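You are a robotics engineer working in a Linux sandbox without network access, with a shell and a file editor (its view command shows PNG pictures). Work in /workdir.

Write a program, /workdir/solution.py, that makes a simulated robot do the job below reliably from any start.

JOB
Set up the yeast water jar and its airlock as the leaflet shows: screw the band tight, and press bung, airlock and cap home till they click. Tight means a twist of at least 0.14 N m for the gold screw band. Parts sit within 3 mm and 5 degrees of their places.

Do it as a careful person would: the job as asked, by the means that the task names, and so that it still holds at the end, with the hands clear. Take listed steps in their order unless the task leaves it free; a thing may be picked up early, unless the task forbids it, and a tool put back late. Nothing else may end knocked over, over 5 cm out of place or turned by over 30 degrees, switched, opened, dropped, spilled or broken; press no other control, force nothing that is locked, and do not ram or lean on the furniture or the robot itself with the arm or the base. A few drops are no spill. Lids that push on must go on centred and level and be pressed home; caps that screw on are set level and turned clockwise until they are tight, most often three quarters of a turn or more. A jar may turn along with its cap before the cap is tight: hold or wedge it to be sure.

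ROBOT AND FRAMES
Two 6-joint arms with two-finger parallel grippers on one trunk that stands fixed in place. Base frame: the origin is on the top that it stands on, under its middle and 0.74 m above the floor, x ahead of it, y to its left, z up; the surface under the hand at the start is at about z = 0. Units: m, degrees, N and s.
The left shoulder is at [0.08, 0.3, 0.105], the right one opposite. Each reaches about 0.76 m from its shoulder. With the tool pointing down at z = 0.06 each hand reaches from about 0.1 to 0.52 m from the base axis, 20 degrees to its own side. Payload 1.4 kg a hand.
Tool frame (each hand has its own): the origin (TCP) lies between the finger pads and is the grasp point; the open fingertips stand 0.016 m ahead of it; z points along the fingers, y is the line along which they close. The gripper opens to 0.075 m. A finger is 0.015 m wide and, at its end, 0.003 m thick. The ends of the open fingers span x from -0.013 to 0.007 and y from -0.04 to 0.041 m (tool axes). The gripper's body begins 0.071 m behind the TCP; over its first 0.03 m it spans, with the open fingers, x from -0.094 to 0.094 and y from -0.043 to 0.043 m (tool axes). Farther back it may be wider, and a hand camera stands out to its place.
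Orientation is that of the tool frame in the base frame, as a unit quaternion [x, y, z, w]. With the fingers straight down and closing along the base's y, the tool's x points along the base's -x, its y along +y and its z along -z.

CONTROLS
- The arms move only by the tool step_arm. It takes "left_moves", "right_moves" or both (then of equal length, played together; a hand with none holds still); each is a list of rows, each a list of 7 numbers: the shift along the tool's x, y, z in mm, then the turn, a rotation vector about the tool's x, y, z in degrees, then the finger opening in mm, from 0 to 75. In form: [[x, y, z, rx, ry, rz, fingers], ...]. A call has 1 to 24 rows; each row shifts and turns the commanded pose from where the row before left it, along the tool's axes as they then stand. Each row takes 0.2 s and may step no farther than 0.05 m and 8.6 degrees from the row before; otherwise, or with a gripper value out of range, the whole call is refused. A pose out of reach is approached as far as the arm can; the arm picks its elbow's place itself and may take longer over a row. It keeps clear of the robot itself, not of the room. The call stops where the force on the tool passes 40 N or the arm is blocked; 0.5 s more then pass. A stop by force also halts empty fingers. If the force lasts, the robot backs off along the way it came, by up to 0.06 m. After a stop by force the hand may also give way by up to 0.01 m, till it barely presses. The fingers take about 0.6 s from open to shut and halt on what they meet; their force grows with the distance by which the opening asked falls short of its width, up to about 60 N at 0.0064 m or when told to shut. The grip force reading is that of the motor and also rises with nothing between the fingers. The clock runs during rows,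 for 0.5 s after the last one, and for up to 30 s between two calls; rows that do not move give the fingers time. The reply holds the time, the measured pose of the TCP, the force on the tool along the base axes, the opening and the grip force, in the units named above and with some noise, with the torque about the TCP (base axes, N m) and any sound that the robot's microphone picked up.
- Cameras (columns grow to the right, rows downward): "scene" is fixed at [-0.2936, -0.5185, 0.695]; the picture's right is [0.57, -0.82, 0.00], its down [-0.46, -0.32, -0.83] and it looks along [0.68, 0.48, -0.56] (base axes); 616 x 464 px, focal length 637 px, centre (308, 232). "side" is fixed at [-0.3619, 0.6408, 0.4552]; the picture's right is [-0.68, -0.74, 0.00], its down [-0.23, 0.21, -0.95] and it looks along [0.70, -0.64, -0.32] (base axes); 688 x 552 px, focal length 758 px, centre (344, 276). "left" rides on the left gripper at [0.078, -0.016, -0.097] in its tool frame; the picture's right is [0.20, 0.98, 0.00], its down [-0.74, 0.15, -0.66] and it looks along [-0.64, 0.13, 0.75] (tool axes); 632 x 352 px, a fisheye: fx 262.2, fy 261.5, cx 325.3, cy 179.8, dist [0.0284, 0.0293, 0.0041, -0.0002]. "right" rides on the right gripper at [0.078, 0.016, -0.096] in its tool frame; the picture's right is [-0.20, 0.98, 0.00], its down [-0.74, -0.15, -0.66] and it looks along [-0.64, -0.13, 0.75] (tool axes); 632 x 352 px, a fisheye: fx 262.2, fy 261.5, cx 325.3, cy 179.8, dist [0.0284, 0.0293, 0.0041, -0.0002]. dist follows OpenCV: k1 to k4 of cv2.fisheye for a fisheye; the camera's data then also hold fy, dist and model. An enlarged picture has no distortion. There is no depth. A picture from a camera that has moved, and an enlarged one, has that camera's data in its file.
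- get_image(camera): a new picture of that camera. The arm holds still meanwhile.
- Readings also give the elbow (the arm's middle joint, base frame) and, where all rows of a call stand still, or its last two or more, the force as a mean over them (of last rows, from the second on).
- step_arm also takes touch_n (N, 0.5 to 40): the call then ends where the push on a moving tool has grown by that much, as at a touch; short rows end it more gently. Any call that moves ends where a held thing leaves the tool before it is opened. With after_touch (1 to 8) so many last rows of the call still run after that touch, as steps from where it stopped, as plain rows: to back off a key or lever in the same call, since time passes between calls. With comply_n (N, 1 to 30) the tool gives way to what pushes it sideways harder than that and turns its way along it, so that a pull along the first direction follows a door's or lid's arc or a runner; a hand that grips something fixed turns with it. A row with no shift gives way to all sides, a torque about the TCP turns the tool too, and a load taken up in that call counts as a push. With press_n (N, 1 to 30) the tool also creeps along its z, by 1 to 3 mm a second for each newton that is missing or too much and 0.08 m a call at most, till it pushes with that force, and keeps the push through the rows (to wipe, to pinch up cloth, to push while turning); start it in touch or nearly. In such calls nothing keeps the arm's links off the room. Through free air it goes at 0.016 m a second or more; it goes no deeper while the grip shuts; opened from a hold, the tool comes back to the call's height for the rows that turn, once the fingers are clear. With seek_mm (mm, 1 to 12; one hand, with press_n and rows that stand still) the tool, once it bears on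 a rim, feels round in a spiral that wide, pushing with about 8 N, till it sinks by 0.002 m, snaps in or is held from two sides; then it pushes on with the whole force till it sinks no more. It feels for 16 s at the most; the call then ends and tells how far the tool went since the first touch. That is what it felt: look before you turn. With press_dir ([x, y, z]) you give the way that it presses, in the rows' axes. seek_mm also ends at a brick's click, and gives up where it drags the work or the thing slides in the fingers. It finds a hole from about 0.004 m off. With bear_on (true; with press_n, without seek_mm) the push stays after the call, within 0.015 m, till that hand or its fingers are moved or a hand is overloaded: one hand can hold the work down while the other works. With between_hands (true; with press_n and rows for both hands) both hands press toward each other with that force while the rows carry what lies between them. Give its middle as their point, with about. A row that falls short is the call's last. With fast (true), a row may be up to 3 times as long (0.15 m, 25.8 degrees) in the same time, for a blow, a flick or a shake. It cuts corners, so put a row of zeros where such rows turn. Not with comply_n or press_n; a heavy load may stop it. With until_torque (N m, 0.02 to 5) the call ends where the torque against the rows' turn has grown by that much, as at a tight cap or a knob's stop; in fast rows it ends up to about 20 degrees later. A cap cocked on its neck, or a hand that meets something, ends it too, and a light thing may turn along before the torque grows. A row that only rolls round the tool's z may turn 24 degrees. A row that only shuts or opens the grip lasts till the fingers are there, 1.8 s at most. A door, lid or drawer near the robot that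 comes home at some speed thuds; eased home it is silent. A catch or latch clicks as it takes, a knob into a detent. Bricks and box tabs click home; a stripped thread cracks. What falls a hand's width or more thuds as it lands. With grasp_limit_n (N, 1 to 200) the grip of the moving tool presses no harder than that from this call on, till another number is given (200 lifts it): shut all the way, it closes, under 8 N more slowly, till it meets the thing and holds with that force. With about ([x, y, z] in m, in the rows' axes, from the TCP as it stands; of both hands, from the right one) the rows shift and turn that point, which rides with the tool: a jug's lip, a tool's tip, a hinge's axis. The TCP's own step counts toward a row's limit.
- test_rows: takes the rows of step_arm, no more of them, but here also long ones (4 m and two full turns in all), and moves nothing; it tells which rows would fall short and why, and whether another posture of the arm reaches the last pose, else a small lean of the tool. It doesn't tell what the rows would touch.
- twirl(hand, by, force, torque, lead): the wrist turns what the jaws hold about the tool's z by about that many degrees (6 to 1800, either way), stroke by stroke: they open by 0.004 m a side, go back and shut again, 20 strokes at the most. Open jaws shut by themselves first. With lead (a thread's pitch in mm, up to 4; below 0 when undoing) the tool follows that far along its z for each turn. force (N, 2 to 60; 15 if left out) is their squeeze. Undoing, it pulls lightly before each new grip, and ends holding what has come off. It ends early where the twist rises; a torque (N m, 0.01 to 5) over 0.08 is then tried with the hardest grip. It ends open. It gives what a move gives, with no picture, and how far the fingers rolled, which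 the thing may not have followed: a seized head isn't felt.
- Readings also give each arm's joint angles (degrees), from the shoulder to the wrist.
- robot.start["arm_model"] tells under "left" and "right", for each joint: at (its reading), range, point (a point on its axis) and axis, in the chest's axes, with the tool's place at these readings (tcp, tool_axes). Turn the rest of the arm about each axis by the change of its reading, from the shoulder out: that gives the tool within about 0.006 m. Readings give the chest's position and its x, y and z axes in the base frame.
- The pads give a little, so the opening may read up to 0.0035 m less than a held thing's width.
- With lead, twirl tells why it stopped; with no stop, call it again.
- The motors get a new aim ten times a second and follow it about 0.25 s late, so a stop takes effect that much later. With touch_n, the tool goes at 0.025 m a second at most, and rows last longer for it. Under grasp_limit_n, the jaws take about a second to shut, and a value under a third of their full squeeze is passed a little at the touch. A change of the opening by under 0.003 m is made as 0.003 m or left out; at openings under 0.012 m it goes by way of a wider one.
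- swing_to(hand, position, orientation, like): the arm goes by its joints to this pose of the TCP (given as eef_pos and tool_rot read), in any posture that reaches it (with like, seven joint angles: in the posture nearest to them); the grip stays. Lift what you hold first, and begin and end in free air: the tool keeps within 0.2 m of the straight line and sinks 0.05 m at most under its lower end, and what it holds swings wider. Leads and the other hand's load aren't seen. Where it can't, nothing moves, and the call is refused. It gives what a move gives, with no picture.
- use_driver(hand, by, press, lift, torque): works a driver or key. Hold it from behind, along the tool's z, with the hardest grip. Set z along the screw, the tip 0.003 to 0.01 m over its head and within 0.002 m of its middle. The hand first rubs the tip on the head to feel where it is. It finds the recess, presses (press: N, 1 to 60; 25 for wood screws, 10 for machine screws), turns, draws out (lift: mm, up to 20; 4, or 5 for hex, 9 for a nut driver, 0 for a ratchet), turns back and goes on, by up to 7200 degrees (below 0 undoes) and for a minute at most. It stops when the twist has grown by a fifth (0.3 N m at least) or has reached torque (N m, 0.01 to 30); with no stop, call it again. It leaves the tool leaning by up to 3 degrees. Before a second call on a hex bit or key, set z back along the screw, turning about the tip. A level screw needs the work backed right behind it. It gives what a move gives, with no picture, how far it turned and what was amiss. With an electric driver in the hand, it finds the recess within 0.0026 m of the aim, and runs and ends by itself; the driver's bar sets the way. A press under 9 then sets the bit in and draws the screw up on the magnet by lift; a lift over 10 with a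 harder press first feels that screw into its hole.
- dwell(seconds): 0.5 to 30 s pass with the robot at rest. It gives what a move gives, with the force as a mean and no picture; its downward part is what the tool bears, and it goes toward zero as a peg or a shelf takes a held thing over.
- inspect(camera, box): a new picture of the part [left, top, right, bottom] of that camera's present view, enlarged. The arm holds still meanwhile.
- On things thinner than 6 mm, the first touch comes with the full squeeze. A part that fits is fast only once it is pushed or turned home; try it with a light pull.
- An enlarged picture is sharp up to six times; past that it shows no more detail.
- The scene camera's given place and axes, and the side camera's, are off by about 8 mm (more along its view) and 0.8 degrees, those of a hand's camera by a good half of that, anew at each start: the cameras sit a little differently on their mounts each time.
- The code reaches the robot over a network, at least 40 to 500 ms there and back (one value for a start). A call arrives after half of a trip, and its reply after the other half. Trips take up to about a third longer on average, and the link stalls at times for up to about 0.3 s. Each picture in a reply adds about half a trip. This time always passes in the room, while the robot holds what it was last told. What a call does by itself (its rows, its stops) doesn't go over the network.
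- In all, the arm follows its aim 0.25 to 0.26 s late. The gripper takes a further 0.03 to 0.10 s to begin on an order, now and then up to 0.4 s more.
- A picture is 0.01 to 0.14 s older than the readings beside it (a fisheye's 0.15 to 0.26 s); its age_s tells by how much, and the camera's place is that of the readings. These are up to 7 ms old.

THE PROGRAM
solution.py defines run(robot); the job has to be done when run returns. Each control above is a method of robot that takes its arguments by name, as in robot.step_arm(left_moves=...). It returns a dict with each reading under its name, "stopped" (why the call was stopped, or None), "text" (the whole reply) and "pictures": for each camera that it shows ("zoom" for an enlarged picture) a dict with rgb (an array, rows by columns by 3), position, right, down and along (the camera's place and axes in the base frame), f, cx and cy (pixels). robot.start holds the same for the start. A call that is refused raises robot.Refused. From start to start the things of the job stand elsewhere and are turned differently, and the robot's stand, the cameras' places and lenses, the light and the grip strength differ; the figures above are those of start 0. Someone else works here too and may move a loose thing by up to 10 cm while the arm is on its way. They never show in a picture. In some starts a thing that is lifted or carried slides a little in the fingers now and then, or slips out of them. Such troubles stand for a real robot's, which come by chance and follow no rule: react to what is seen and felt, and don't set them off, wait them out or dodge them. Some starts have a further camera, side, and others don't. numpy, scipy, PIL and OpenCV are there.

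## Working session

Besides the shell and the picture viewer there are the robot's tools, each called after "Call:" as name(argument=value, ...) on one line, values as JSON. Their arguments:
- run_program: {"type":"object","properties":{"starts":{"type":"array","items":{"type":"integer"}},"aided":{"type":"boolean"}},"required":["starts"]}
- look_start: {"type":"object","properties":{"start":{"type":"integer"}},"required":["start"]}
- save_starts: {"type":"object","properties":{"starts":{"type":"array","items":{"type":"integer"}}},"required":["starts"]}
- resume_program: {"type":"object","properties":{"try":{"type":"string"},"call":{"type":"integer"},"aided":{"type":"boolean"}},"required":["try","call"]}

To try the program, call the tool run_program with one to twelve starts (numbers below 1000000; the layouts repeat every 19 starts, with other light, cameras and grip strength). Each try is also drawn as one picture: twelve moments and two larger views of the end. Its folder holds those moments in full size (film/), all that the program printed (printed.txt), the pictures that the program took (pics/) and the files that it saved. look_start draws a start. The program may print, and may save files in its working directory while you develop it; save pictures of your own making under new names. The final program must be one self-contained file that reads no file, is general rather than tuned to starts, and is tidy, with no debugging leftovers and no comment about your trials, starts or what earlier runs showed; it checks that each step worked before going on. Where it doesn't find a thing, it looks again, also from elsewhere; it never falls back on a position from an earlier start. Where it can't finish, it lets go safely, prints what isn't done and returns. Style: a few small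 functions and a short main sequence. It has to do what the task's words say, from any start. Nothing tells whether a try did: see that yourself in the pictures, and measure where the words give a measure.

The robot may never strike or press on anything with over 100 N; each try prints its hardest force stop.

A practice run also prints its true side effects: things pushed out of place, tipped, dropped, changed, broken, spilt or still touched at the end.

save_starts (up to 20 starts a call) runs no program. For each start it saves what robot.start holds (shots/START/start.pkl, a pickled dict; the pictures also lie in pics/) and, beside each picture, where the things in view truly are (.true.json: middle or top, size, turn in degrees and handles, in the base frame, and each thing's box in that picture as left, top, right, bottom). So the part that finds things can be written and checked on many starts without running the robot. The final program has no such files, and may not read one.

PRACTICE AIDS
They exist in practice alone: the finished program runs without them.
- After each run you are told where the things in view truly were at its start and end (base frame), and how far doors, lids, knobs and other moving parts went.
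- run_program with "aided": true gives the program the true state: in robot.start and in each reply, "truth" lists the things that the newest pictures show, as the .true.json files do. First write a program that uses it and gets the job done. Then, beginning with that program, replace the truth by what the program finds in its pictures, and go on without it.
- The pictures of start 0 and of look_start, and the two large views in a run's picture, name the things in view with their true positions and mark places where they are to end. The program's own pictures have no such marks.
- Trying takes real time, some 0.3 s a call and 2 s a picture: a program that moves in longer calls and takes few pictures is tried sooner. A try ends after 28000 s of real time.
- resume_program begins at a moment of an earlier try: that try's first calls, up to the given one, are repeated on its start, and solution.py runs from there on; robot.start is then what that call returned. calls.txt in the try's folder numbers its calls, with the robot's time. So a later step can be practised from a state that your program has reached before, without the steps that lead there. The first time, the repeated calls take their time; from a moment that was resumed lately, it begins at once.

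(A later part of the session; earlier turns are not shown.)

Call:
run_program(starts=[134,135,136,137,138,139,140,142,144,147,150,151], aided=true)

```text
start 134: the program ran to its end; ended at 2273 s after 1606 calls; force stops 1, the hardest at 40 N; side effects: none; picture: runs/027_start134/film.png
truly, at the start (base frame, m): blue jar stand middle [0.357, 0.101, 0.032], turned 108.0 degrees; yeast water jar middle [0.49, 0.179, 0.075], turned -169.0 degrees; green-rimmed raisin strainer middle [0.225, 0.218, 0.027], turned -116.0 degrees; white lid disc middle [0.321, 0.251, 0.022], turned 177.0 degrees; yellow float middle [0.175, 0.042, 0.012], turned -90.0 degrees; gold screw band middle [0.505, 0.3, 0.022], turned -50.0 degrees; rubber bung middle [0.229, -0.094, 0.024], turned 87.0 degrees; clear airlock middle [0.44, -0.038, 0.031], turned -11.0 degrees; blue vent cap middle [0.367, -0.177, 0.018], turned 69.0 degrees; airlock rest middle [0.41, -0.095, 0.023], turned -90.0 degrees; airlock board middle [0.37, 0.07, 0.006], turned -90.0 degrees; airlock leaflet middle [0.65, -0.155, 0.133], turned -90.0 degrees; napkin middle [0.548, -0.566, 0.026], its own corners [[0.475, -0.494, 0.001], [0.531, -0.618, 0.001], [0.5, -0.659, 0.01], [0.69, -0.5, 0.003]], 23% lying open; dark trug handle middle [0.425, 0.69, 0.008], turned -90.0 degrees; trug middle [0.593, 0.683, 0.065], turned -94.0 degrees
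truly, at the end (base frame, m): blue jar stand middle [0.357, 0.101, 0.032], turned 108.0 degrees; yeast water jar middle [0.356, 0.101, 0.087], turned 108.0 degrees; green-rimmed raisin strainer middle [0.356, 0.1, 0.141], turned -166.0 degrees; white lid disc middle [0.356, 0.1, 0.159], turned 148.0 degrees; yellow float middle [0.363, 0.094, 0.206], turned 167.0 degrees; gold screw band middle [0.356, 0.101, 0.151], turned 125.0 degrees; rubber bung middle [0.357, 0.099, 0.17], turned 119.0 degrees; clear airlock middle [0.359, 0.097, 0.199], turned -165.0 degrees; blue vent cap middle [0.364, 0.096, 0.242], turned 26.0 degrees; dark trug handle middle [0.425, 0.69, 0.008], turned -90.0 degrees; napkin middle [0.548, -0.566, 0.026], its own corners [[0.475, -0.494, 0.001], [0.531, -0.618, 0.001], [0.5, -0.659, 0.01], [0.69, -0.5, 0.003]], 23% lying open
cap: the cap is not seen over the airlock
cap: row 2 steps farther than a row can; nothing moved
cap: the left arm stopped: stopped in row 3 (left hand): the force on the tool passed its limit at 40 N (the readings are from after the stop); the commanded pose is now the measured one
cap: the airlock is not where it was
Not done: cap

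start 135: the program ran to its end; ended at 1421 s after 998 calls; force stops 0; side effects: none; picture: runs/027_start135/film.png
truly, at the start (base frame, m): blue jar stand middle [0.437, 0.035, 0.032], turned 19.0 degrees; yeast water jar middle [0.467, 0.388, 0.075], turned 8.0 degrees; green-rimmed raisin strainer middle [0.302, 0.061, 0.027], turned -119.0 degrees; white lid disc middle [0.31, 0.33, 0.022], turned -90.0 degrees; yellow float middle [0.247, -0.244, 0.03], turned -159.0 degrees; gold screw band middle [0.505, 0.256, 0.022], turned 34.0 degrees; rubber bung middle [0.285, -0.046, 0.024], turned -170.0 degrees; clear airlock middle [0.502, -0.164, 0.031], turned -75.0 degrees; blue vent cap middle [0.374, -0.171, 0.018], turned 0.0 degrees; airlock rest middle [0.41, -0.095, 0.023], turned -90.0 degrees; airlock board middle [0.37, 0.07, 0.006], turned -90.0 degrees; airlock leaflet middle [0.645, -0.17, 0.133], turned -90.0 degrees; napkin middle [0.548, -0.566, 0.026], its own corners [[0.475, -0.494, 0.001], [0.531, -0.618, 0.001], [0.5, -0.659, 0.01], [0.69, -0.5, 0.003]], 23% lying open; dark trug handle middle [0.425, 0.69, 0.008], turned -90.0 degrees
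truly, at the end (base frame, m): blue jar stand middle [0.437, 0.035, 0.032], turned 18.0 degrees; yeast water jar middle [0.437, 0.035, 0.087], turned -73.0 degrees; green-rimmed raisin strainer middle [0.438, 0.034, 0.141], turned -134.0 degrees; white lid disc middle [0.439, 0.034, 0.159], turned -145.0 degrees; yellow float middle [0.439, 0.034, 0.206], turned -125.0 degrees; gold screw band middle [0.437, 0.035, 0.151], turned -125.0 degrees; rubber bung middle [0.439, 0.034, 0.168], turned -140.0 degrees; clear airlock middle [0.439, 0.034, 0.198], turned -164.0 degrees; blue vent cap middle [0.439, 0.034, 0.232], turned 36.0 degrees; dark trug handle middle [0.425, 0.69, 0.008], turned -90.0 degrees; napkin middle [0.548, -0.566, 0.026], its own corners [[0.475, -0.494, 0.001], [0.531, -0.618, 0.001], [0.5, -0.659, 0.01], [0.69, -0.5, 0.003]], 23% lying open
disc: the disc is not between the fingers
disc: the disc is not between the fingers
Done.

start 136: the program ran to its end; ended at 1744 s after 1026 calls; force stops 0; side effects: none; picture: runs/027_start136/film.png
truly, at the start (base frame, m): blue jar stand middle [0.3, 0.02, 0.032], turned -90.0 degrees; yeast water jar middle [0.419, 0.35, 0.075], turned 46.0 degrees; green-rimmed raisin strainer middle [0.151, 0.224, 0.027], turned 55.0 degrees; white lid disc middle [0.26, 0.28, 0.022], turned -90.0 degrees; yellow float middle [0.158, -0.029, 0.03], turned -53.0 degrees; gold screw band middle [0.424, 0.053, 0.022], turned 73.0 degrees; rubber bung middle [0.155, 0.07, 0.024], turned -165.0 degrees; clear airlock middle [0.451, -0.173, 0.031], turned -15.0 degrees; blue vent cap middle [0.316, -0.306, 0.018], turned 171.0 degrees; airlock rest middle [0.36, -0.145, 0.023], turned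 -90.0 degrees; airlock leaflet middle [0.595, -0.22, 0.133], turned -90.0 degrees; airlock board middle [0.32, 0.02, 0.006], turned -90.0 degrees; napkin middle [0.498, -0.616, 0.026], its own corners [[0.425, -0.544, 0.001], [0.481, -0.668, 0.001], [0.45, -0.709, 0.01], [0.64, -0.55, 0.003]], 23% lying open; dark trug handle middle [0.375, 0.64, 0.008], turned -90.0 degrees
truly, at the end (base frame, m): blue jar stand middle [0.3, 0.02, 0.032], turned -90.0 degrees; yeast water jar middle [0.301, 0.02, 0.087], turned -91.0 degrees; green-rimmed raisin strainer middle [0.301, 0.019, 0.141], turned -38.0 degrees; white lid disc middle [0.301, 0.019, 0.159], turned -103.0 degrees; yellow float middle [0.302, 0.019, 0.206], turned -25.0 degrees; gold screw band middle [0.301, 0.02, 0.151], turned -106.0 degrees; rubber bung middle [0.301, 0.019, 0.169], turned -140.0 degrees; clear airlock middle [0.301, 0.019, 0.198], turned 105.0 degrees; blue vent cap middle [0.301, 0.019, 0.232], turned -51.0 degrees; dark trug handle middle [0.375, 0.64, 0.008], turned -90.0 degrees; napkin middle [0.498, -0.616, 0.026], its own corners [[0.425, -0.544, 0.001], [0.481, -0.668, 0.001], [0.45, -0.709, 0.01], [0.64, -0.55, 0.003]], 23% lying open; airlock rest middle [0.36, -0.145, 0.023], turned -90.0 degrees
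strainer: the strainer cannot be set there as it is held
band: the band cannot be set there as it is held
cap: the cap is not where it was
Done.

start 137: the program ran to its end; ended at 2111 s after 1342 calls; force stops 0; side effects: none; picture: runs/027_start137/film.png
truly, at the start (base frame, m): blue jar stand middle [0.329, 0.002, 0.032], turned -70.0 degrees; yeast water jar middle [0.324, 0.197, 0.075], turned -163.0 degrees; green-rimmed raisin strainer middle [0.163, 0.202, 0.027], turned 13.0 degrees; white lid disc middle [0.26, 0.28, 0.022], turned -90.0 degrees; yellow float middle [0.229, -0.289, 0.03], turned -175.0 degrees; gold screw band middle [0.382, 0.336, 0.022], turned -14.0 degrees; rubber bung middle [0.223, -0.211, 0.024], turned 143.0 degrees; clear airlock middle [0.411, -0.268, 0.031], turned 69.0 degrees; blue vent cap middle [0.336, -0.283, 0.018], turned 19.0 degrees; airlock rest middle [0.36, -0.145, 0.023], turned -90.0 degrees; airlock leaflet middle [0.595, -0.22, 0.133], turned -90.0 degrees; airlock board middle [0.32, 0.02, 0.006], turned -90.0 degrees; napkin middle [0.498, -0.616, 0.026], its own corners [[0.425, -0.544, 0.001], [0.481, -0.668, 0.001], [0.45, -0.709, 0.01], [0.64, -0.55, 0.003]], 23% lying open; dark trug handle middle [0.375, 0.64, 0.008], turned -90.0 degrees; trug middle [0.547, 0.63, 0.065], turned -93.0 degrees
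truly, at the end (base frame, m): blue jar stand middle [0.329, 0.002, 0.032], turned -70.0 degrees; yeast water jar middle [0.329, 0.002, 0.087], turned 110.0 degrees; green-rimmed raisin strainer middle [0.328, 0.002, 0.141], turned -2.0 degrees; white lid disc middle [0.328, 0.002, 0.159], turned -92.0 degrees; yellow float middle [0.229, -0.289, 0.03], turned -175.0 degrees; gold screw band middle [0.329, 0.002, 0.151], turned 116.0 degrees; rubber bung middle [0.406, 0.094, 0.024], turned -70.0 degrees; clear airlock middle [0.411, -0.268, 0.031], turned 69.0 degrees; blue vent cap middle [0.336, -0.283, 0.018], turned 19.0 degrees; dark trug handle middle [0.375, 0.64, 0.008], turned -90.0 degrees; napkin middle [0.498, -0.616, 0.026], its own corners [[0.425, -0.544, 0.001], [0.481, -0.668, 0.001], [0.45, -0.709, 0.01], [0.64, -0.55, 0.003]], 23% lying open; airlock rest middle [0.36, -0.145, 0.023], turned -90.0 degrees; trug middle [0.547, 0.63, 0.065], turned -93.0 degrees; airlock leaflet middle [0.595, -0.22, 0.133], turned -90.0 degrees
strainer: the left arm stopped: stopped in row 7 (left hand): the held thing left the tool; the commanded pose is now the measured one
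disc: the disc is not between the fingers
bung: the bung is not seen over the disc
bung: the bung cannot be found
bung: the bung cannot be found
bung: no hand can take the bung as it lies
bung: no hand can take the bung as it lies
bung: no hand can take the bung as it lies
bung: no hand can take the bung as it lies
Not done: bung, airlock, float, cap

start 138: the program ran to its end; ended at 1766 s after 1206 calls; force stops 0; side effects: none; picture: runs/027_start138/film.png
truly, at the start (base frame, m): blue jar stand middle [0.356, 0.041, 0.032], turned 162.0 degrees; yeast water jar middle [0.495, 0.088, 0.075], turned 129.0 degrees; green-rimmed raisin strainer middle [0.218, 0.209, 0.027], turned 36.0 degrees; white lid disc middle [0.31, 0.33, 0.022], turned -90.0 degrees; yellow float middle [0.171, 0.025, 0.012], turned 88.0 degrees; gold screw band middle [0.492, 0.322, 0.022], turned 40.0 degrees; rubber bung middle [0.284, 0.172, 0.024], turned 120.0 degrees; clear airlock middle [0.348, -0.127, 0.031], turned -99.0 degrees; blue vent cap middle [0.425, -0.228, 0.018], turned -95.0 degrees; airlock rest middle [0.41, -0.095, 0.023], turned -90.0 degrees; airlock board middle [0.37, 0.07, 0.006], turned -90.0 degrees; airlock leaflet middle [0.648, -0.171, 0.133], turned -91.0 degrees; napkin middle [0.548, -0.566, 0.026], its own corners [[0.475, -0.494, 0.001], [0.531, -0.618, 0.001], [0.5, -0.659, 0.01], [0.69, -0.5, 0.003]], 23% lying open; dark trug handle middle [0.425, 0.69, 0.008], turned -90.0 degrees
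truly, at the end (base frame, m): blue jar stand middle [0.356, 0.041, 0.032], turned 162.0 degrees; yeast water jar middle [0.356, 0.041, 0.087], turned 160.0 degrees; green-rimmed raisin strainer middle [0.356, 0.04, 0.141], turned -20.0 degrees; white lid disc middle [0.357, 0.04, 0.159], turned -150.0 degrees; yellow float middle [0.357, 0.038, 0.206], turned 154.0 degrees; gold screw band middle [0.356, 0.041, 0.151], turned 161.0 degrees; rubber bung middle [0.357, 0.04, 0.168], turned 93.0 degrees; clear airlock middle [0.357, 0.04, 0.198], turned -138.0 degrees; blue vent cap middle [0.357, 0.039, 0.232], turned -51.0 degrees; dark trug handle middle [0.425, 0.69, 0.008], turned -90.0 degrees; napkin middle [0.548, -0.566, 0.026], its own corners [[0.475, -0.494, 0.001], [0.531, -0.618, 0.001], [0.5, -0.659, 0.01], [0.69, -0.5, 0.003]], 23% lying open
band: the band cannot be set there as it is held
band: the band cannot be set there as it is held
airlock: the right arm stopped: stopped in row 6 (right hand): the held thing left the tool; the commanded pose is now the measured one
airlock: the right arm cannot reach that far
Done.

start 139: the program ran to its end; ended at 1253 s after 916 calls; force stops 0; side effects: none; picture: runs/027_start139/film.png
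truly, at the start (base frame, m): blue jar stand middle [0.418, 0.078, 0.032], turned -121.0 degrees; yeast water jar middle [0.487, 0.24, 0.075], turned 24.0 degrees; green-rimmed raisin strainer middle [0.234, 0.172, 0.027], turned -134.0 degrees; white lid disc middle [0.31, 0.33, 0.022], turned -90.0 degrees; yellow float middle [0.225, -0.039, 0.03], turned 163.0 degrees; gold screw band middle [0.445, 0.389, 0.022], turned 49.0 degrees; rubber bung middle [0.277, 0.0, 0.024], turned -100.0 degrees; clear airlock middle [0.411, -0.196, 0.031], turned -15.0 degrees; blue vent cap middle [0.464, -0.254, 0.018], turned 175.0 degrees; airlock rest middle [0.41, -0.095, 0.023], turned -90.0 degrees; airlock board middle [0.37, 0.07, 0.006], turned -90.0 degrees; airlock leaflet middle [0.648, -0.19, 0.133], turned -90.0 degrees; napkin middle [0.548, -0.566, 0.026], its own corners [[0.475, -0.494, 0.001], [0.531, -0.618, 0.001], [0.5, -0.659, 0.01], [0.69, -0.5, 0.003]], 23% lying open; dark trug handle middle [0.425, 0.69, 0.008], turned -90.0 degrees; trug middle [0.602, 0.675, 0.065], turned -88.0 degrees
truly, at the end (base frame, m): blue jar stand middle [0.418, 0.078, 0.032], turned -121.0 degrees; yeast water jar middle [0.419, 0.078, 0.087], turned -33.0 degrees; green-rimmed raisin strainer middle [0.419, 0.077, 0.141], turned -101.0 degrees; white lid disc middle [0.42, 0.077, 0.159], turned -113.0 degrees; yellow float middle [0.42, 0.075, 0.206], turned -161.0 degrees; gold screw band middle [0.419, 0.078, 0.151], turned 166.0 degrees; rubber bung middle [0.42, 0.077, 0.168], turned -73.0 degrees; clear airlock middle [0.42, 0.077, 0.198], turned 85.0 degrees; blue vent cap middle [0.42, 0.077, 0.232], turned -122.0 degrees; dark trug handle middle [0.425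, 0.69, 0.008], turned -90.0 degrees; napkin middle [0.548, -0.566, 0.026], its own corners [[0.475, -0.494, 0.001], [0.531, -0.618, 0.001], [0.5, -0.659, 0.01], [0.69, -0.5, 0.003]], 23% lying open
cap: the cap is not where it was
Done.

start 140: the program ran to its end; ended at 1394 s after 941 calls; force stops 0; side effects: none; picture: runs/027_start140/film.png
truly, at the start (base frame, m): blue jar stand middle [0.364, 0.012, 0.032], turned -177.0 degrees; yeast water jar middle [0.502, 0.127, 0.075], turned -21.0 degrees; green-rimmed raisin strainer middle [0.252, 0.116, 0.027], turned 25.0 degrees; white lid disc middle [0.31, 0.23, 0.022], turned -90.0 degrees; yellow float middle [0.273, -0.288, 0.03], turned -22.0 degrees; gold screw band middle [0.388, 0.269, 0.022], turned 37.0 degrees; rubber bung middle [0.218, -0.321, 0.024], turned 129.0 degrees; clear airlock middle [0.504, -0.125, 0.031], turned 103.0 degrees; blue vent cap middle [0.458, -0.275, 0.018], turned 28.0 degrees; airlock rest middle [0.41, -0.195, 0.023], turned -90.0 degrees; airlock leaflet middle [0.646, -0.256, 0.133], turned -90.0 degrees; airlock board middle [0.37, -0.03, 0.006], turned -90.0 degrees; dark trug handle middle [0.425, 0.59, 0.008], turned -90.0 degrees; trug middle [0.592, 0.57, 0.065], turned -89.0 degrees; napkin middle [0.548, -0.666, 0.026], its own corners [[0.475, -0.594, 0.001], [0.531, -0.718, 0.001], [0.5, -0.759, 0.01], [0.69, -0.6, 0.003]], 23% lying open
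truly, at the end (base frame, m): blue jar stand middle [0.364, 0.012, 0.032], turned -177.0 degrees; yeast water jar middle [0.365, 0.012, 0.087], turned -89.0 degrees; green-rimmed raisin strainer middle [0.365, 0.013, 0.141], turned 23.0 degrees; white lid disc middle [0.366, 0.013, 0.159], turned -127.0 degrees; yellow float middle [0.365, 0.013, 0.206], turned 5.0 degrees; gold screw band middle [0.365, 0.012, 0.151], turned 153.0 degrees; rubber bung middle [0.366, 0.013, 0.168], turned 141.0 degrees; clear airlock middle [0.366, 0.013, 0.198], turned 177.0 degrees; blue vent cap middle [0.366, 0.013, 0.232], turned 51.0 degrees; dark trug handle middle [0.425, 0.59, 0.008], turned -90.0 degrees; airlock rest middle [0.41, -0.195, 0.023], turned -90.0 degrees; trug middle [0.592, 0.57, 0.065], turned -89.0 degrees; napkin middle [0.548, -0.666, 0.026], its own corners [[0.475, -0.594, 0.001], [0.531, -0.718, 0.001], [0.5, -0.759, 0.01], [0.69, -0.6, 0.003]], 23% lying open
bung: the right arm stopped: out of reach
bung: the right arm stopped: out of reach
Done.

start 142: the program ran to its end; ended at 1544 s after 836 calls; force stops 0; side effects: none; picture: runs/027_start142/film.png
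truly, at the start (base frame, m): blue jar stand middle [0.3, 0.12, 0.032], turned -90.0 degrees; yeast water jar middle [0.421, 0.103, 0.075], turned 110.0 degrees; green-rimmed raisin strainer middle [0.165, 0.178, 0.027], turned -180.0 degrees; white lid disc middle [0.26, 0.38, 0.022], turned -90.0 degrees; yellow float middle [0.25, -0.209, 0.03], turned 73.0 degrees; gold screw band middle [0.454, 0.292, 0.022], turned 128.0 degrees; rubber bung middle [0.192, 0.087, 0.024], turned 45.0 degrees; clear airlock middle [0.326, -0.24, 0.031], turned -142.0 degrees; blue vent cap middle [0.448, -0.147, 0.018], turned 152.0 degrees; airlock board middle [0.32, 0.12, 0.006], turned -90.0 degrees; airlock leaflet middle [0.595, -0.12, 0.133], turned -90.0 degrees; napkin middle [0.498, -0.516, 0.026], its own corners [[0.425, -0.444, 0.001], [0.481, -0.568, 0.001], [0.45, -0.609, 0.01], [0.64, -0.45, 0.003]], 23% lying open; airlock rest middle [0.36, -0.045, 0.023], turned -90.0 degrees
truly, at the end (base frame, m): blue jar stand middle [0.3, 0.12, 0.032], turned -90.0 degrees; yeast water jar middle [0.3, 0.12, 0.087], turned 179.0 degrees; green-rimmed raisin strainer middle [0.301, 0.12, 0.141], turned 157.0 degrees; white lid disc middle [0.302, 0.12, 0.159], turned -178.0 degrees; yellow float middle [0.25, -0.209, 0.03], turned 73.0 degrees; gold screw band middle [0.24, -0.039, 0.022], turned 85.0 degrees; rubber bung middle [0.192, 0.087, 0.024], turned 45.0 degrees; clear airlock middle [0.326, -0.24, 0.031], turned -142.0 degrees; blue vent cap middle [0.448, -0.147, 0.018], turned 152.0 degrees; napkin middle [0.498, -0.516, 0.026], its own corners [[0.425, -0.444, 0.001], [0.481, -0.568, 0.001], [0.45, -0.609, 0.01], [0.64, -0.45, 0.003]], 23% lying open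; airlock board middle [0.32, 0.12, 0.006], turned -90.0 degrees
jar: the right arm stopped: stopped in row 5 (right hand): the held thing left the tool; the commanded pose is now the measured one
band: the band cannot be set there as it is held
band: the band cannot be set there as it is held
band: the band cannot be set there as it is held
band: the band cannot be set there as it is held
band: the band cannot be set there as it is held
band: the band cannot be set there as it is held
band: the band cannot be set there as it is held
Not done: band, bung, airlock, float, cap

start 144: the program ran to its end; ended at 2007 s after 1322 calls; force stops 0; side effects: none; picture: runs/027_start144/film.png
truly, at the start (base frame, m): blue jar stand middle [0.376, -0.076, 0.032], turned 0.0 degrees; yeast water jar middle [0.397, 0.283, 0.075], turned 120.0 degrees; green-rimmed raisin strainer middle [0.255, -0.189, 0.027], turned 75.0 degrees; white lid disc middle [0.31, 0.23, 0.022], turned -90.0 degrees; yellow float middle [0.232, -0.123, 0.03], turned 15.0 degrees; gold screw band middle [0.515, -0.008, 0.022], turned -68.0 degrees; rubber bung middle [0.218, -0.073, 0.024], turned 117.0 degrees; clear airlock middle [0.461, -0.306, 0.031], turned 37.0 degrees; blue vent cap middle [0.429, -0.384, 0.018], turned 107.0 degrees; airlock rest middle [0.41, -0.195, 0.023], turned -90.0 degrees; airlock leaflet middle [0.645, -0.27, 0.133], turned -90.0 degrees; airlock board middle [0.37, -0.03, 0.006], turned -90.0 degrees; dark trug handle middle [0.425, 0.59, 0.008], turned -90.0 degrees; trug middle [0.598, 0.564, 0.065], turned -93.0 degrees; napkin middle [0.548, -0.666, 0.026], its own corners [[0.475, -0.594, 0.001], [0.531, -0.718, 0.001],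 [0.5, -0.759, 0.01], [0.69, -0.6, 0.003]], 23% lying open
truly, at the end (base frame, m): blue jar stand middle [0.376, -0.076, 0.032], turned 0.0 degrees; yeast water jar middle [0.377, -0.076, 0.087], turned -2.0 degrees; green-rimmed raisin strainer middle [0.377, -0.076, 0.141], turned 79.0 degrees; white lid disc middle [0.378, -0.076, 0.159], turned -123.0 degrees; yellow float middle [0.379, -0.076, 0.206], turned 36.0 degrees; gold screw band middle [0.377, -0.076, 0.151], turned 165.0 degrees; rubber bung middle [0.378, -0.076, 0.169], turned 78.0 degrees; clear airlock middle [0.378, -0.076, 0.198], turned -92.0 degrees; blue vent cap middle [0.429, -0.384, 0.018], turned 107.0 degrees; dark trug handle middle [0.425, 0.59, 0.008], turned -90.0 degrees; airlock rest middle [0.41, -0.195, 0.023], turned -90.0 degrees; napkin middle [0.548, -0.666, 0.026], its own corners [[0.475, -0.594, 0.001], [0.531, -0.718, 0.001], [0.5, -0.759, 0.01], [0.69, -0.6, 0.003]], 23% lying open; trug middle [0.598, 0.564, 0.065], turned -93.0 degrees
band: the right arm cannot reach that far
float: the float is not between the fingers
float: the float is not between the fingers
float: the float is not between the fingers
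float: the float is not between the fingers
float: the float is not between the fingers
float: the float is not between the fingers
Not done: float, cap

start 147: the program ran to its end; ended at 1372 s after 944 calls; force stops 0; side effects: none; picture: runs/027_start147/film.png
truly, at the start (base frame, m): blue jar stand middle [0.377, -0.063, 0.032], turned -93.0 degrees; yeast water jar middle [0.446, 0.082, 0.075], turned -84.0 degrees; green-rimmed raisin strainer middle [0.209, 0.165, 0.027], turned 70.0 degrees; white lid disc middle [0.31, 0.23, 0.022], turned -90.0 degrees; yellow float middle [0.261, -0.31, 0.03], turned 102.0 degrees; gold screw band middle [0.389, 0.311, 0.022], turned 77.0 degrees; rubber bung middle [0.26, -0.142, 0.024], turned -141.0 degrees; clear airlock middle [0.447, -0.256, 0.031], turned -173.0 degrees; blue vent cap middle [0.447, -0.31, 0.018], turned -11.0 degrees; airlock rest middle [0.41, -0.195, 0.023], turned -90.0 degrees; airlock leaflet middle [0.645, -0.27, 0.133], turned -90.0 degrees; airlock board middle [0.37, -0.03, 0.006], turned -90.0 degrees; dark trug handle middle [0.425, 0.59, 0.008], turned -90.0 degrees; trug middle [0.61, 0.563, 0.065], turned -88.0 degrees; napkin middle [0.548, -0.666, 0.026], its own corners [[0.475, -0.594, 0.001], [0.531, -0.718, 0.001], [0.5, -0.759, 0.01], [0.69, -0.6, 0.003]], 23% lying open
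truly, at the end (base frame, m): blue jar stand middle [0.378, -0.063, 0.032], turned -93.0 degrees; yeast water jar middle [0.378, -0.063, 0.087], turned -95.0 degrees; green-rimmed raisin strainer middle [0.378, -0.062, 0.141], turned 34.0 degrees; white lid disc middle [0.378, -0.061, 0.159], turned -116.0 degrees; yellow float middle [0.378, -0.061, 0.206], turned 121.0 degrees; gold screw band middle [0.378, -0.063, 0.151], turned 151.0 degrees; rubber bung middle [0.378, -0.061, 0.169], turned -142.0 degrees; clear airlock middle [0.377, -0.061, 0.198], turned -98.0 degrees; blue vent cap middle [0.377, -0.061, 0.232], turned 32.0 degrees; dark trug handle middle [0.425, 0.59, 0.008], turned -90.0 degrees; airlock rest middle [0.41, -0.195, 0.023], turned -90.0 degrees; napkin middle [0.548, -0.666, 0.026], its own corners [[0.475, -0.594, 0.001], [0.531, -0.718, 0.001], [0.5, -0.759, 0.01], [0.69, -0.6, 0.003]], 23% lying open
band: the band cannot be set there as it is held
Done.

start 150: the program ran to its end; ended at 2355 s after 1622 calls; force stops 0; side effects: none; picture: runs/027_start150/film.png
truly, at the start (base frame, m): blue jar stand middle [0.35, 0.17, 0.032], turned -90.0 degrees; yeast water jar middle [0.471, 0.47, 0.075], turned -135.0 degrees; green-rimmed raisin strainer middle [0.232, 0.233, 0.027], turned 58.0 degrees; white lid disc middle [0.327, 0.375, 0.022], turned 175.0 degrees; yellow float middle [0.224, -0.085, 0.03], turned 116.0 degrees; gold screw band middle [0.477, 0.191, 0.022], turned -81.0 degrees; rubber bung middle [0.25, -0.005, 0.024], turned 163.0 degrees; clear airlock middle [0.377, 0.069, 0.041], turned 10.0 degrees; blue vent cap middle [0.469, -0.139, 0.018], turned -135.0 degrees; airlock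 board middle [0.37, 0.17, 0.006], turned -90.0 degrees; napkin middle [0.548, -0.466, 0.026], its own corners [[0.475, -0.394, 0.001], [0.531, -0.518, 0.001], [0.5, -0.559, 0.01], [0.69, -0.4, 0.003]], 23% lying open; airlock rest middle [0.41, 0.005, 0.023], turned -90.0 degrees; airlock leaflet middle [0.645, -0.07, 0.133], turned -90.0 degrees
truly, at the end (base frame, m): blue jar stand middle [0.35, 0.17, 0.032], turned -90.0 degrees; yeast water jar middle [0.35, 0.17, 0.087], turned 180.0 degrees; green-rimmed raisin strainer middle [0.349, 0.17, 0.141], turned 82.0 degrees; white lid disc middle [0.35, 0.17, 0.159], turned 135.0 degrees; yellow float middle [0.348, 0.169, 0.206], turned 162.0 degrees; gold screw band middle [0.35, 0.17, 0.151], turned 105.0 degrees; rubber bung middle [0.349, 0.17, 0.169], turned -159.0 degrees; clear airlock middle [0.347, 0.17, 0.198], turned -54.0 degrees; blue vent cap middle [0.668, 0.127, 0.009], turned 87.0 degrees; napkin middle [0.548, -0.466, 0.026], its own corners [[0.475, -0.394, 0.001], [0.531, -0.518, 0.001], [0.5, -0.559, 0.01], [0.69, -0.4, 0.003]], 23% lying open; airlock board middle [0.37, 0.17, 0.006], turned -90.0 degrees; dark trug handle middle [0.425, 0.79, 0.008], turned -90.0 degrees
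jar: the left arm stopped: stopped in row 5 (left hand): the held thing left the tool; the commanded pose is now the measured one
bung: the bung cannot be set there as it is held
cap: the cap is not seen over the airlock
cap: the left arm stopped: out of reach
cap: the left arm stopped: out of reach
cap: the cap cannot be found
cap: the cap cannot be found
cap: the cap cannot be found
cap: the cap cannot be found
Not done: cap

start 151: the program ran to its end; ended at 1898 s after 973 calls; force stops 0; side effects: none; picture: runs/027_start151/film.png
truly, at the start (base frame, m): blue jar stand middle [0.284, 0.014, 0.032], turned -135.0 degrees; yeast water jar middle [0.433, 0.05, 0.075], turned -109.0 degrees; green-rimmed raisin strainer middle [0.162, 0.205, 0.027], turned 35.0 degrees; white lid disc middle [0.26, 0.28, 0.022], turned -90.0 degrees; yellow float middle [0.129, 0.014, 0.012], turned 95.0 degrees; gold screw band middle [0.383, 0.282, 0.022], turned -90.0 degrees; rubber bung middle [0.221, -0.114, 0.024], turned 2.0 degrees; clear airlock middle [0.435, -0.28, 0.031], turned -117.0 degrees; blue vent cap middle [0.301, -0.244, 0.018], turned -23.0 degrees; airlock rest middle [0.36, -0.145, 0.023], turned -90.0 degrees; airlock leaflet middle [0.595, -0.22, 0.133], turned -90.0 degrees; airlock board middle [0.32, 0.02, 0.006], turned -90.0 degrees; napkin middle [0.498, -0.616, 0.026], its own corners [[0.425, -0.544, 0.001], [0.481, -0.668, 0.001], [0.45, -0.709, 0.01], [0.64, -0.55, 0.003]], 23% lying open; dark trug handle middle [0.375, 0.64, 0.008], turned -90.0 degrees; trug middle [0.542, 0.63, 0.065], turned -89.0 degrees
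truly, at the end (base frame, m): blue jar stand middle [0.284, 0.013, 0.032], turned -135.0 degrees; yeast water jar middle [0.284, 0.013, 0.087], turned -137.0 degrees; green-rimmed raisin strainer middle [0.285, 0.013, 0.141], turned 80.0 degrees; white lid disc middle [0.285, 0.013, 0.159], turned -109.0 degrees; yellow float middle [0.129, 0.014, 0.012], turned 95.0 degrees; gold screw band middle [0.284, 0.013, 0.151], turned 51.0 degrees; rubber bung middle [0.285, 0.013, 0.169], turned -7.0 degrees; clear airlock middle [0.285, 0.013, 0.198], turned -92.0 degrees; blue vent cap middle [0.301, -0.244, 0.018], turned -23.0 degrees; dark trug handle middle [0.375, 0.64, 0.008], turned -90.0 degrees; napkin middle [0.498, -0.616, 0.026], its own corners [[0.425, -0.544, 0.001], [0.481, -0.668, 0.001], [0.45, -0.709, 0.01], [0.64, -0.55, 0.003]], 23% lying open; trug middle [0.542, 0.63, 0.065], turned -89.0 degrees; airlock rest middle [0.36, -0.145, 0.023], turned -90.0 degrees
band: the left arm stopped: stopped in row 7 (left hand): the held thing left the tool; the commanded pose is now the measured one
band: the left arm cannot reach that far
float: no hand can take the float as it lies
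float: no hand can take the float as it lies
float: no hand can take the float as it lies
float: no hand can take the float as it lies
float: no hand can take the float as it lies
float: no hand can take the float as it lies
float: no hand can take the float as it lies
Not done: float, cap
```

```bash
cd /workdir; cp dev/main.py dev/main_027.py; grep -v -E "^ gauge|-> show" runs/027_start134/log.txt | awk '/CHECKPOINT bung/{p=1} p' | cut -c1-190 | head -150
```

```text
CHECKPOINT bung call 751 t 1012.9
plan bung 5.68 left 44.0 25.0 16.5 0
pregrasp 0.64 [-1.05 -1.06  1.29  1.1   0.54 -0.02] [-66.69  13.84  96.68  42.32   0.84  -6.02]
gripped 24.3 [ 0.79  0.15 -0.15 -0.07  0.16  0.59]
 rough 0.4 0.38
 refine [0.4  0.67 0.75 0.68] on base [ 5.65  1.1  38.4   1.48 -1.21 -0.26]
 measure [-1.98  0.4  -0.65  1.18 -0.09  0.15] 24.3
 refine [0.51 0.64 0.83 0.67] on base [ 0.1   0.11 21.12 -0.07 -0.45 -1.06]
 measure [-0.2  -0.02  1.84 -0.09 -1.23 -0.  ] 27.4
dip [ 0.88  0.36 17.76] 20.0 [-2.8  1.4  1.2]
bear 0 8.0 [ 0.11  0.43 15.52  0.05 -0.61  0.  ] [ 0.1 -0.3  4.6] 27.4 5.89 False
bear 2 8.0 [ 0.15 -0.14 14.15  0.05 -0.55  0.  ] [-1.3  1.7  6.9] 27.4 20.47 False
press 3.5 [ 0.   -0.03 12.89  0.1  -0.46  0.  ] [-1.4  0.9  5.6] 26.9 23.78 False
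press 5.0 [-0.18  0.02 12.37  0.13 -0.37  0.  ] [-0.8  0.1  8.1] 26.9 27.78 False
press 6.5 [-0.35 -0.06 11.81  0.13 -0.26  0.  ] [-1.9  1.1  9.2] 26.9 31.26 False
press 8.0 [-0.4   0.01 11.35  0.17 -0.18  0.  ] [-2.   0.6  9.8] 26.9 34.77 False
press 9.5 [-0.36 -0.06 11.08  0.18 -0.14  0.  ] [-0.8  0.7 10.8] 26.9 38.51 False
press 11.0 [-0.35  0.11 10.96  0.26 -0.12  0.  ] [-1.5  0.6 12. ] 26.9 42.1 False
press 12.5 [-0.59  0.21 10.43  0.3  -0.02  0.  ] [-0.4  0.7 13.2] 26.9 46.17 False
press 14.0 [-0.65  0.01  9.42  0.27  0.06 -0.  ] [ 0.6  0.  16.8] 26.9 49.47 False
press 15.5 [-0.98  0.14  5.5   0.32  0.55 -0.  ] [-2.2  0.9 13.4] 26.9 48.73 True
 refine [0.51 0.66 0.72 0.67] on base [-0.51  0.    7.98 -0.52  1.79 -2.87]
check bung [ 0.51 -0.02  1.86] True True
CHECKPOINT airlock call 807 t 1091.4
plan airlock 13.74 left 44.0 -50.0 65.0 -2
plan airlock 6.85 left 54.0 85.0 52.0 0
plan airlock inf
plan airlock 7.64 right 54.0 90.0 52.0 0
plan airlock 13.81 left 44.0 -80.0 65.0 -2
plan airlock 7.43 left 54.0 -65.0 52.0 0
plan airlock 10.87 left 44.0 -65.0 65.0 -2
plan airlock 5.69 right 54.0 60.0 52.0 0
plan airlock 9.04 left 44.0 -50.0 65.0 -2
pregrasp 0.53 [-3.72 -1.19  6.42  0.32 -1.2  -0.19] [-48.89  13.45 104.04  25.63 -14.8  -32.44]
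gripped 36.5 [-0.66 -0.47  0.13 -0.54  0.44  0.27]
plan airlock 5.69 right 54.0 60.0 52.0 0
pregrasp 0.61 [-2.4  -3.24 -4.82 -0.4  -0.73 -0.01] [ 73.91  25.83  89.57  76.18  26.19 -53.98]
gripped 37.3 [-0.41  0.5   0.3  -0.48  0.78 -0.  ]
 rough 0.41 0.46
 refine [0.47 0.58 0.63 0.52] on base [-1.74 -3.77 36.1  -1.48 -0.47 55.13]
 measure [-4.6   0.74  2.65 -0.99 -0.67  1.64] 37.3
 refine [0.48 0.58 0.58 0.44] on base [ 0.02 -0.01 26.36 -0.01  0.34 54.98]
 measure [ 0.53  0.34  0.17 -0.06 -0.05  0.06] 37.3
 refine [0.51 0.57 0.64 0.56] on base [ 0.21 -0.66 25.88  0.27  0.92 57.28]
 measure [ 0.13 -0.34 -0.16  0.44  0.13  2.42] 37.3
 refine [0.49 0.58 0.68 0.55] on base [-0.11 -1.06 26.05 -0.69 -0.22 57.12]
 measure [-0.07  0.12 -0.08 -0.38  0.04  0.19] 37.3
 refine [0.5  0.58 0.67 0.53] on base [ 0.08 -0.78 26.33 -0.08  0.12 57.21]
 measure [-0.19  0.38 -0.51  0.54  0.15  0.56] 37.3
dip [ 0.1  -0.27 24.39] 23.0 [-0.7 -2.3 -0.9]
bear 0 4.0 [ 2.08  0.71  5.51  0.13 -0.06  0.  ] [0.5 0.8 2.2] 37.1 2.88 False
bear 2 4.0 [ 1.84  1.17  4.78  0.34 -0.36  0.  ] [1.1 2.2 4.2] 37.1 17.1 False
press 3.5 [ 1.79  0.69  4.72  0.24 -0.37  0.  ] [-0.6 -0.9  3.7] 36.8 28.8 False
press 5.0 [ 1.54  0.49  4.51  0.19 -0.3   0.  ] [0.  0.3 4.7] 36.8 39.51 False
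press 6.5 [ 0.84  0.93  4.21  0.12 -0.21  0.  ] [-0.4 -0.8  5.1] 36.8 50.36 False
press 8.0 [ 0.18  0.79  3.29  0.01 -0.01  0.  ] [-0.1 -0.7  6.5] 36.8 60.45 False
press 9.5 [-0.26  0.73  2.66 -0.1   0.15  0.  ] [-0.6  0.   7.8] 36.8 68.52 False
press 11.0 [-0.66  0.41  2.33 -0.18  0.25  0.  ] [ 1.3 -0.7  9.9] 36.8 77.56 False
press 12.5 [-0.93  0.05  1.72 -0.35  0.36  0.  ] [-1.1  0.7 12.5] 36.8 86.4 False
press 14.0 [-1.26  0.17  1.08 -0.35  0.47  0.  ] [ 0.3  0.6 14.2] 36.8 95.02 False
 refine [0.47 0.3  0.67 0.23] on base [ 1.27  2.24  4.43 -0.58 -0.9  57.24]
check airlock [2.57 0.43 1.03] False False
plan airlock 2.54 left 54.0 40.0 67.0 0
pregrasp 0.45 [-1.37 -2.86  1.81 -1.23 -1.03 -0.59] [-33.32  -8.36  81.36  65.87   1.05  -3.13]
gripped 36.2 [-0.06 -0.3  -0.28  0.25  0.98  0.15]
bear 2 4.0 [ 2.32 -1.33  5.38 -0.04 -0.21 -0.  ] [-2.1  1.1  1.6] 36.2 16.38 False
press 3.5 [ 1.64 -0.98  5.26 -0.11 -0.28 -0.  ] [ 1.6 -1.5  4.7] 35.8 26.39 False
press 5.0 [ 1.43 -0.55  4.81  0.07 -0.26  0.  ] [ 0.8 -1.3  3.5] 35.8 30.86 False
press 6.5 [ 1.31 -0.74  4.76  0.07 -0.24  0.  ] [-0.6 -1.2  4.2] 35.8 35.33 False
press 8.0 [ 1.   -0.84  4.55  0.03 -0.16  0.  ] [-0.6 -0.6  6.3] 35.8 42.11 False
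press 9.5 [ 0.12 -0.53  4.04  0.15  0.02 -0.  ] [-0.7 -0.3  6.7] 35.8 47.92 False
press 11.0 [-0.48 -0.73  3.73  0.2   0.15 -0.  ] [ 0.3 -0.3  8.8] 35.8 52.37 False
press 12.5 [-0.89 -0.96  3.15  0.25  0.3  -0.  ] [ 0.3 -1.1  9.4] 35.8 57.07 False
press 14.0 [-1.39 -0.84  2.46  0.03  0.51 -0.  ] [-1.4  0.1 10.6] 35.8 61.54 False
press 15.5 [-1.74 -0.77  2.17  0.09  0.6  -0.  ] [-1.5 -0.3 11.5] 35.8 65.94 False
press 17.0 [-2.05 -0.65  1.59  0.2   0.78 -0.  ] [ 0.1 -0.9 13.2] 35.8 71.2 False
press 18.5 [-2.24 -0.56  1.51 -0.02  0.82  0.  ] [ 0.6 -1.  11.5] 35.8 76.54 True
 refine [0.42 0.41 0.71 0.44] on base [ 0.23  0.64  4.41  0.77 -0.57 -1.4 ]
check airlock [0.68 0.41 0.96] True True
CHECKPOINT float call 953 t 1323.3
plan float 5.86 right 40.0 90.0 31.0 0
pregrasp 0.65 [-0.23  4.28 -1.95 -0.15 -0.26 -2.81] [ 79.69  14.97  99.46  63.84  -3.01 -98.  ]
gripped 23.7 [-0.26  0.44  0.16 -0.41 -0.62  0.09]
 rough 0.56 0.56
 refine [0.62 0.62 0.49 0.41] on base [ 0.69  3.44 87.45  0.67 -0.54 83.38]
 measure [ 2.97  1.2   1.51 -0.11 -0.97 -0.17] 23.7
 refine [0.58 0.61 0.58 0.42] on base [ 0.   -0.45 74.74 -0.59  0.47 83.93]
 measure [-0.28  0.   -0.86  0.04  0.24 -0.04] 23.7
 refine [0.65 0.66 0.57 0.44] on base [ 0.25 -0.54 74.89 -0.73  0.48 83.83]
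 measure [-0.16 -0.35 -0.21  0.05  0.14 -0.08] 23.7
 refine [0.62 0.65 0.53 0.43] on base [-0.22 -0.44 75.04 -0.53  0.65 84.03]
 measure [ 0.    0.09  0.27  0.06 -0.06  0.17] 23.7
 refine [0.66 0.7  0.53 0.43] on base [-0.16 -0.36 75.18 -0.62  0.43 83.66]
 measure [-0.08  0.21 -0.02 -0.03 -0.05 -0.37] 23.7
dip [-0.02  1.23 70.45] 75.0 [ 0.3 -0.5  1.2]
bear 0 53.0 [ 0.69  0.21 51.62 -0.14  0.41  0.  ] [0.6 0.9 1.2] 23.7 7.79 False
 refine [0.6  0.66 0.43 0.49] on base [-0.32 -0.3  52.32  0.14  0.28 83.64]
 measure [ 0.19 -0.11 -0.18  0.46 -0.54  0.  ] 23.7
 refine [0.52 0.76 0.4  0.5 ] on base [ 0.12 -0.07 52.51 -0.29 -0.12 83.63]
 measure [ 0.13 -0.07 -0.13 -0.02 -0.06 -0.02] 23.7
 refine [0.55 0.79 0.46 0.48] on base [ 0.16 -0.1  52.16  0.04  0.19 83.48]
 measure [-0.01  0.   -0.21  0.12 -0.18  0.01] 23.7
 refine [0.56 0.77 0.5  0.5 ] on base [ 0.19 -0.15 52.9  -0.44 -0.11 83.48]
 measure [-0.02  0.08  0.4  -0.26  0.22 -0.03] 23.7
 refine [0.69 0.66 0.43 0.37] on base [ 0.17 -0.5  26.88 -0.4   0.59 83.51]
check float [0.52 0.88 0.66] True True
CHECKPOINT cap call 1060 t 1452.0
plan cap 4.08 left 61.0 35.0 5.5 0
pregrasp 0.77 [-5.5   0.54  0.67  0.38  0.71 -0.07] [-54.92  36.41  70.44  36.94   9.21   8.81]
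gripped 43.8 [-6.79  0.27 -3.74 -0.51 -0.29  0.47]
 rough 0.2 0.65
 refine [0.71 0.53 0.46 0.41] on base [  3.06   1.19 101.44   0.26  -0.74  -0.14]
 measure [ 1.53  0.07  4.62  0.21 -0.27 -0.04] 43.8
 rough 0.39 0.41
 refine [0.41 0.49 0.47 0.74] on base [ 3.17 -0.65 78.98 -0.51 10.69 -0.27]
 measure [-2.1  -1.02  1.22 -0.75 10.47  0.09] 43.8
 rough 0.26 0.25
 refine [0.29 0.39 0.46 0.39] on base [32.47  0.82  5.07 -0.51  8.65 -0.73]
TROUBLE cap the cap is not seen over the airlock
  File "/workdir/dev/main.py", line 1306, in hover
    centre(cell, arm, step, step.entry, np.arange(6) != 1)
    ~~~~~~^^^^^^^^^^^^^^^^^^^^^^^^^^^^^^^^^^^^^^^^^^^^^^^^
  File "/workdir/dev/main.py", line 1298, in centre
    measure(cell, arm, step, False)
    ~~~~~~~^^^^^^^^^^^^^^^^^^^^^^^^
  File "/workdir/dev/main.py", line 1278, in measure
    refine(cell, step, views, stack)
    ~~~~~~^^^^^^^^^^^^^^^^^^^^^^^^^^
  File "/workdir/dev/main.py", line 1261, in refine
    raise Trouble(f'the {step.part.name} is not seen over the {step.base.name}')

TROUBLE cap row 2 steps farther than a row can; nothing moved
  File "/workdir/dev/main.py", line 209, in send
    reply = self.robot.step_arm(**{f'{self.side}_moves': rows.tolist()}, **options)
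  File "/workdir/dev/rec.py", line 43, in f
    s.n+=1;o=getattr(s.r,k)(**a)
             ~~~~~~~~~~~~~~^^^^^
           ~~~~~~~~~~~~^^

spot stand [356.28 103.84] [0.77]
stand moved [-1.59 -1.63  0.    0.   -0.   -0.17]
spot rest [412.7  -93.55] [0.93]
spot cap [269.27 -49.16] [0.31 0.15 0.19]
spot cap [282. -70.] [0.63 0.37 0.44]
plan cap 4.15 left 61.0 35.0 5.5 0
pregrasp 0.62 [-2.21 -0.02  1.24  0.31  0.62 -0.  ] [-59.     6.85 112.98  24.35  -0.72  -5.24]
```

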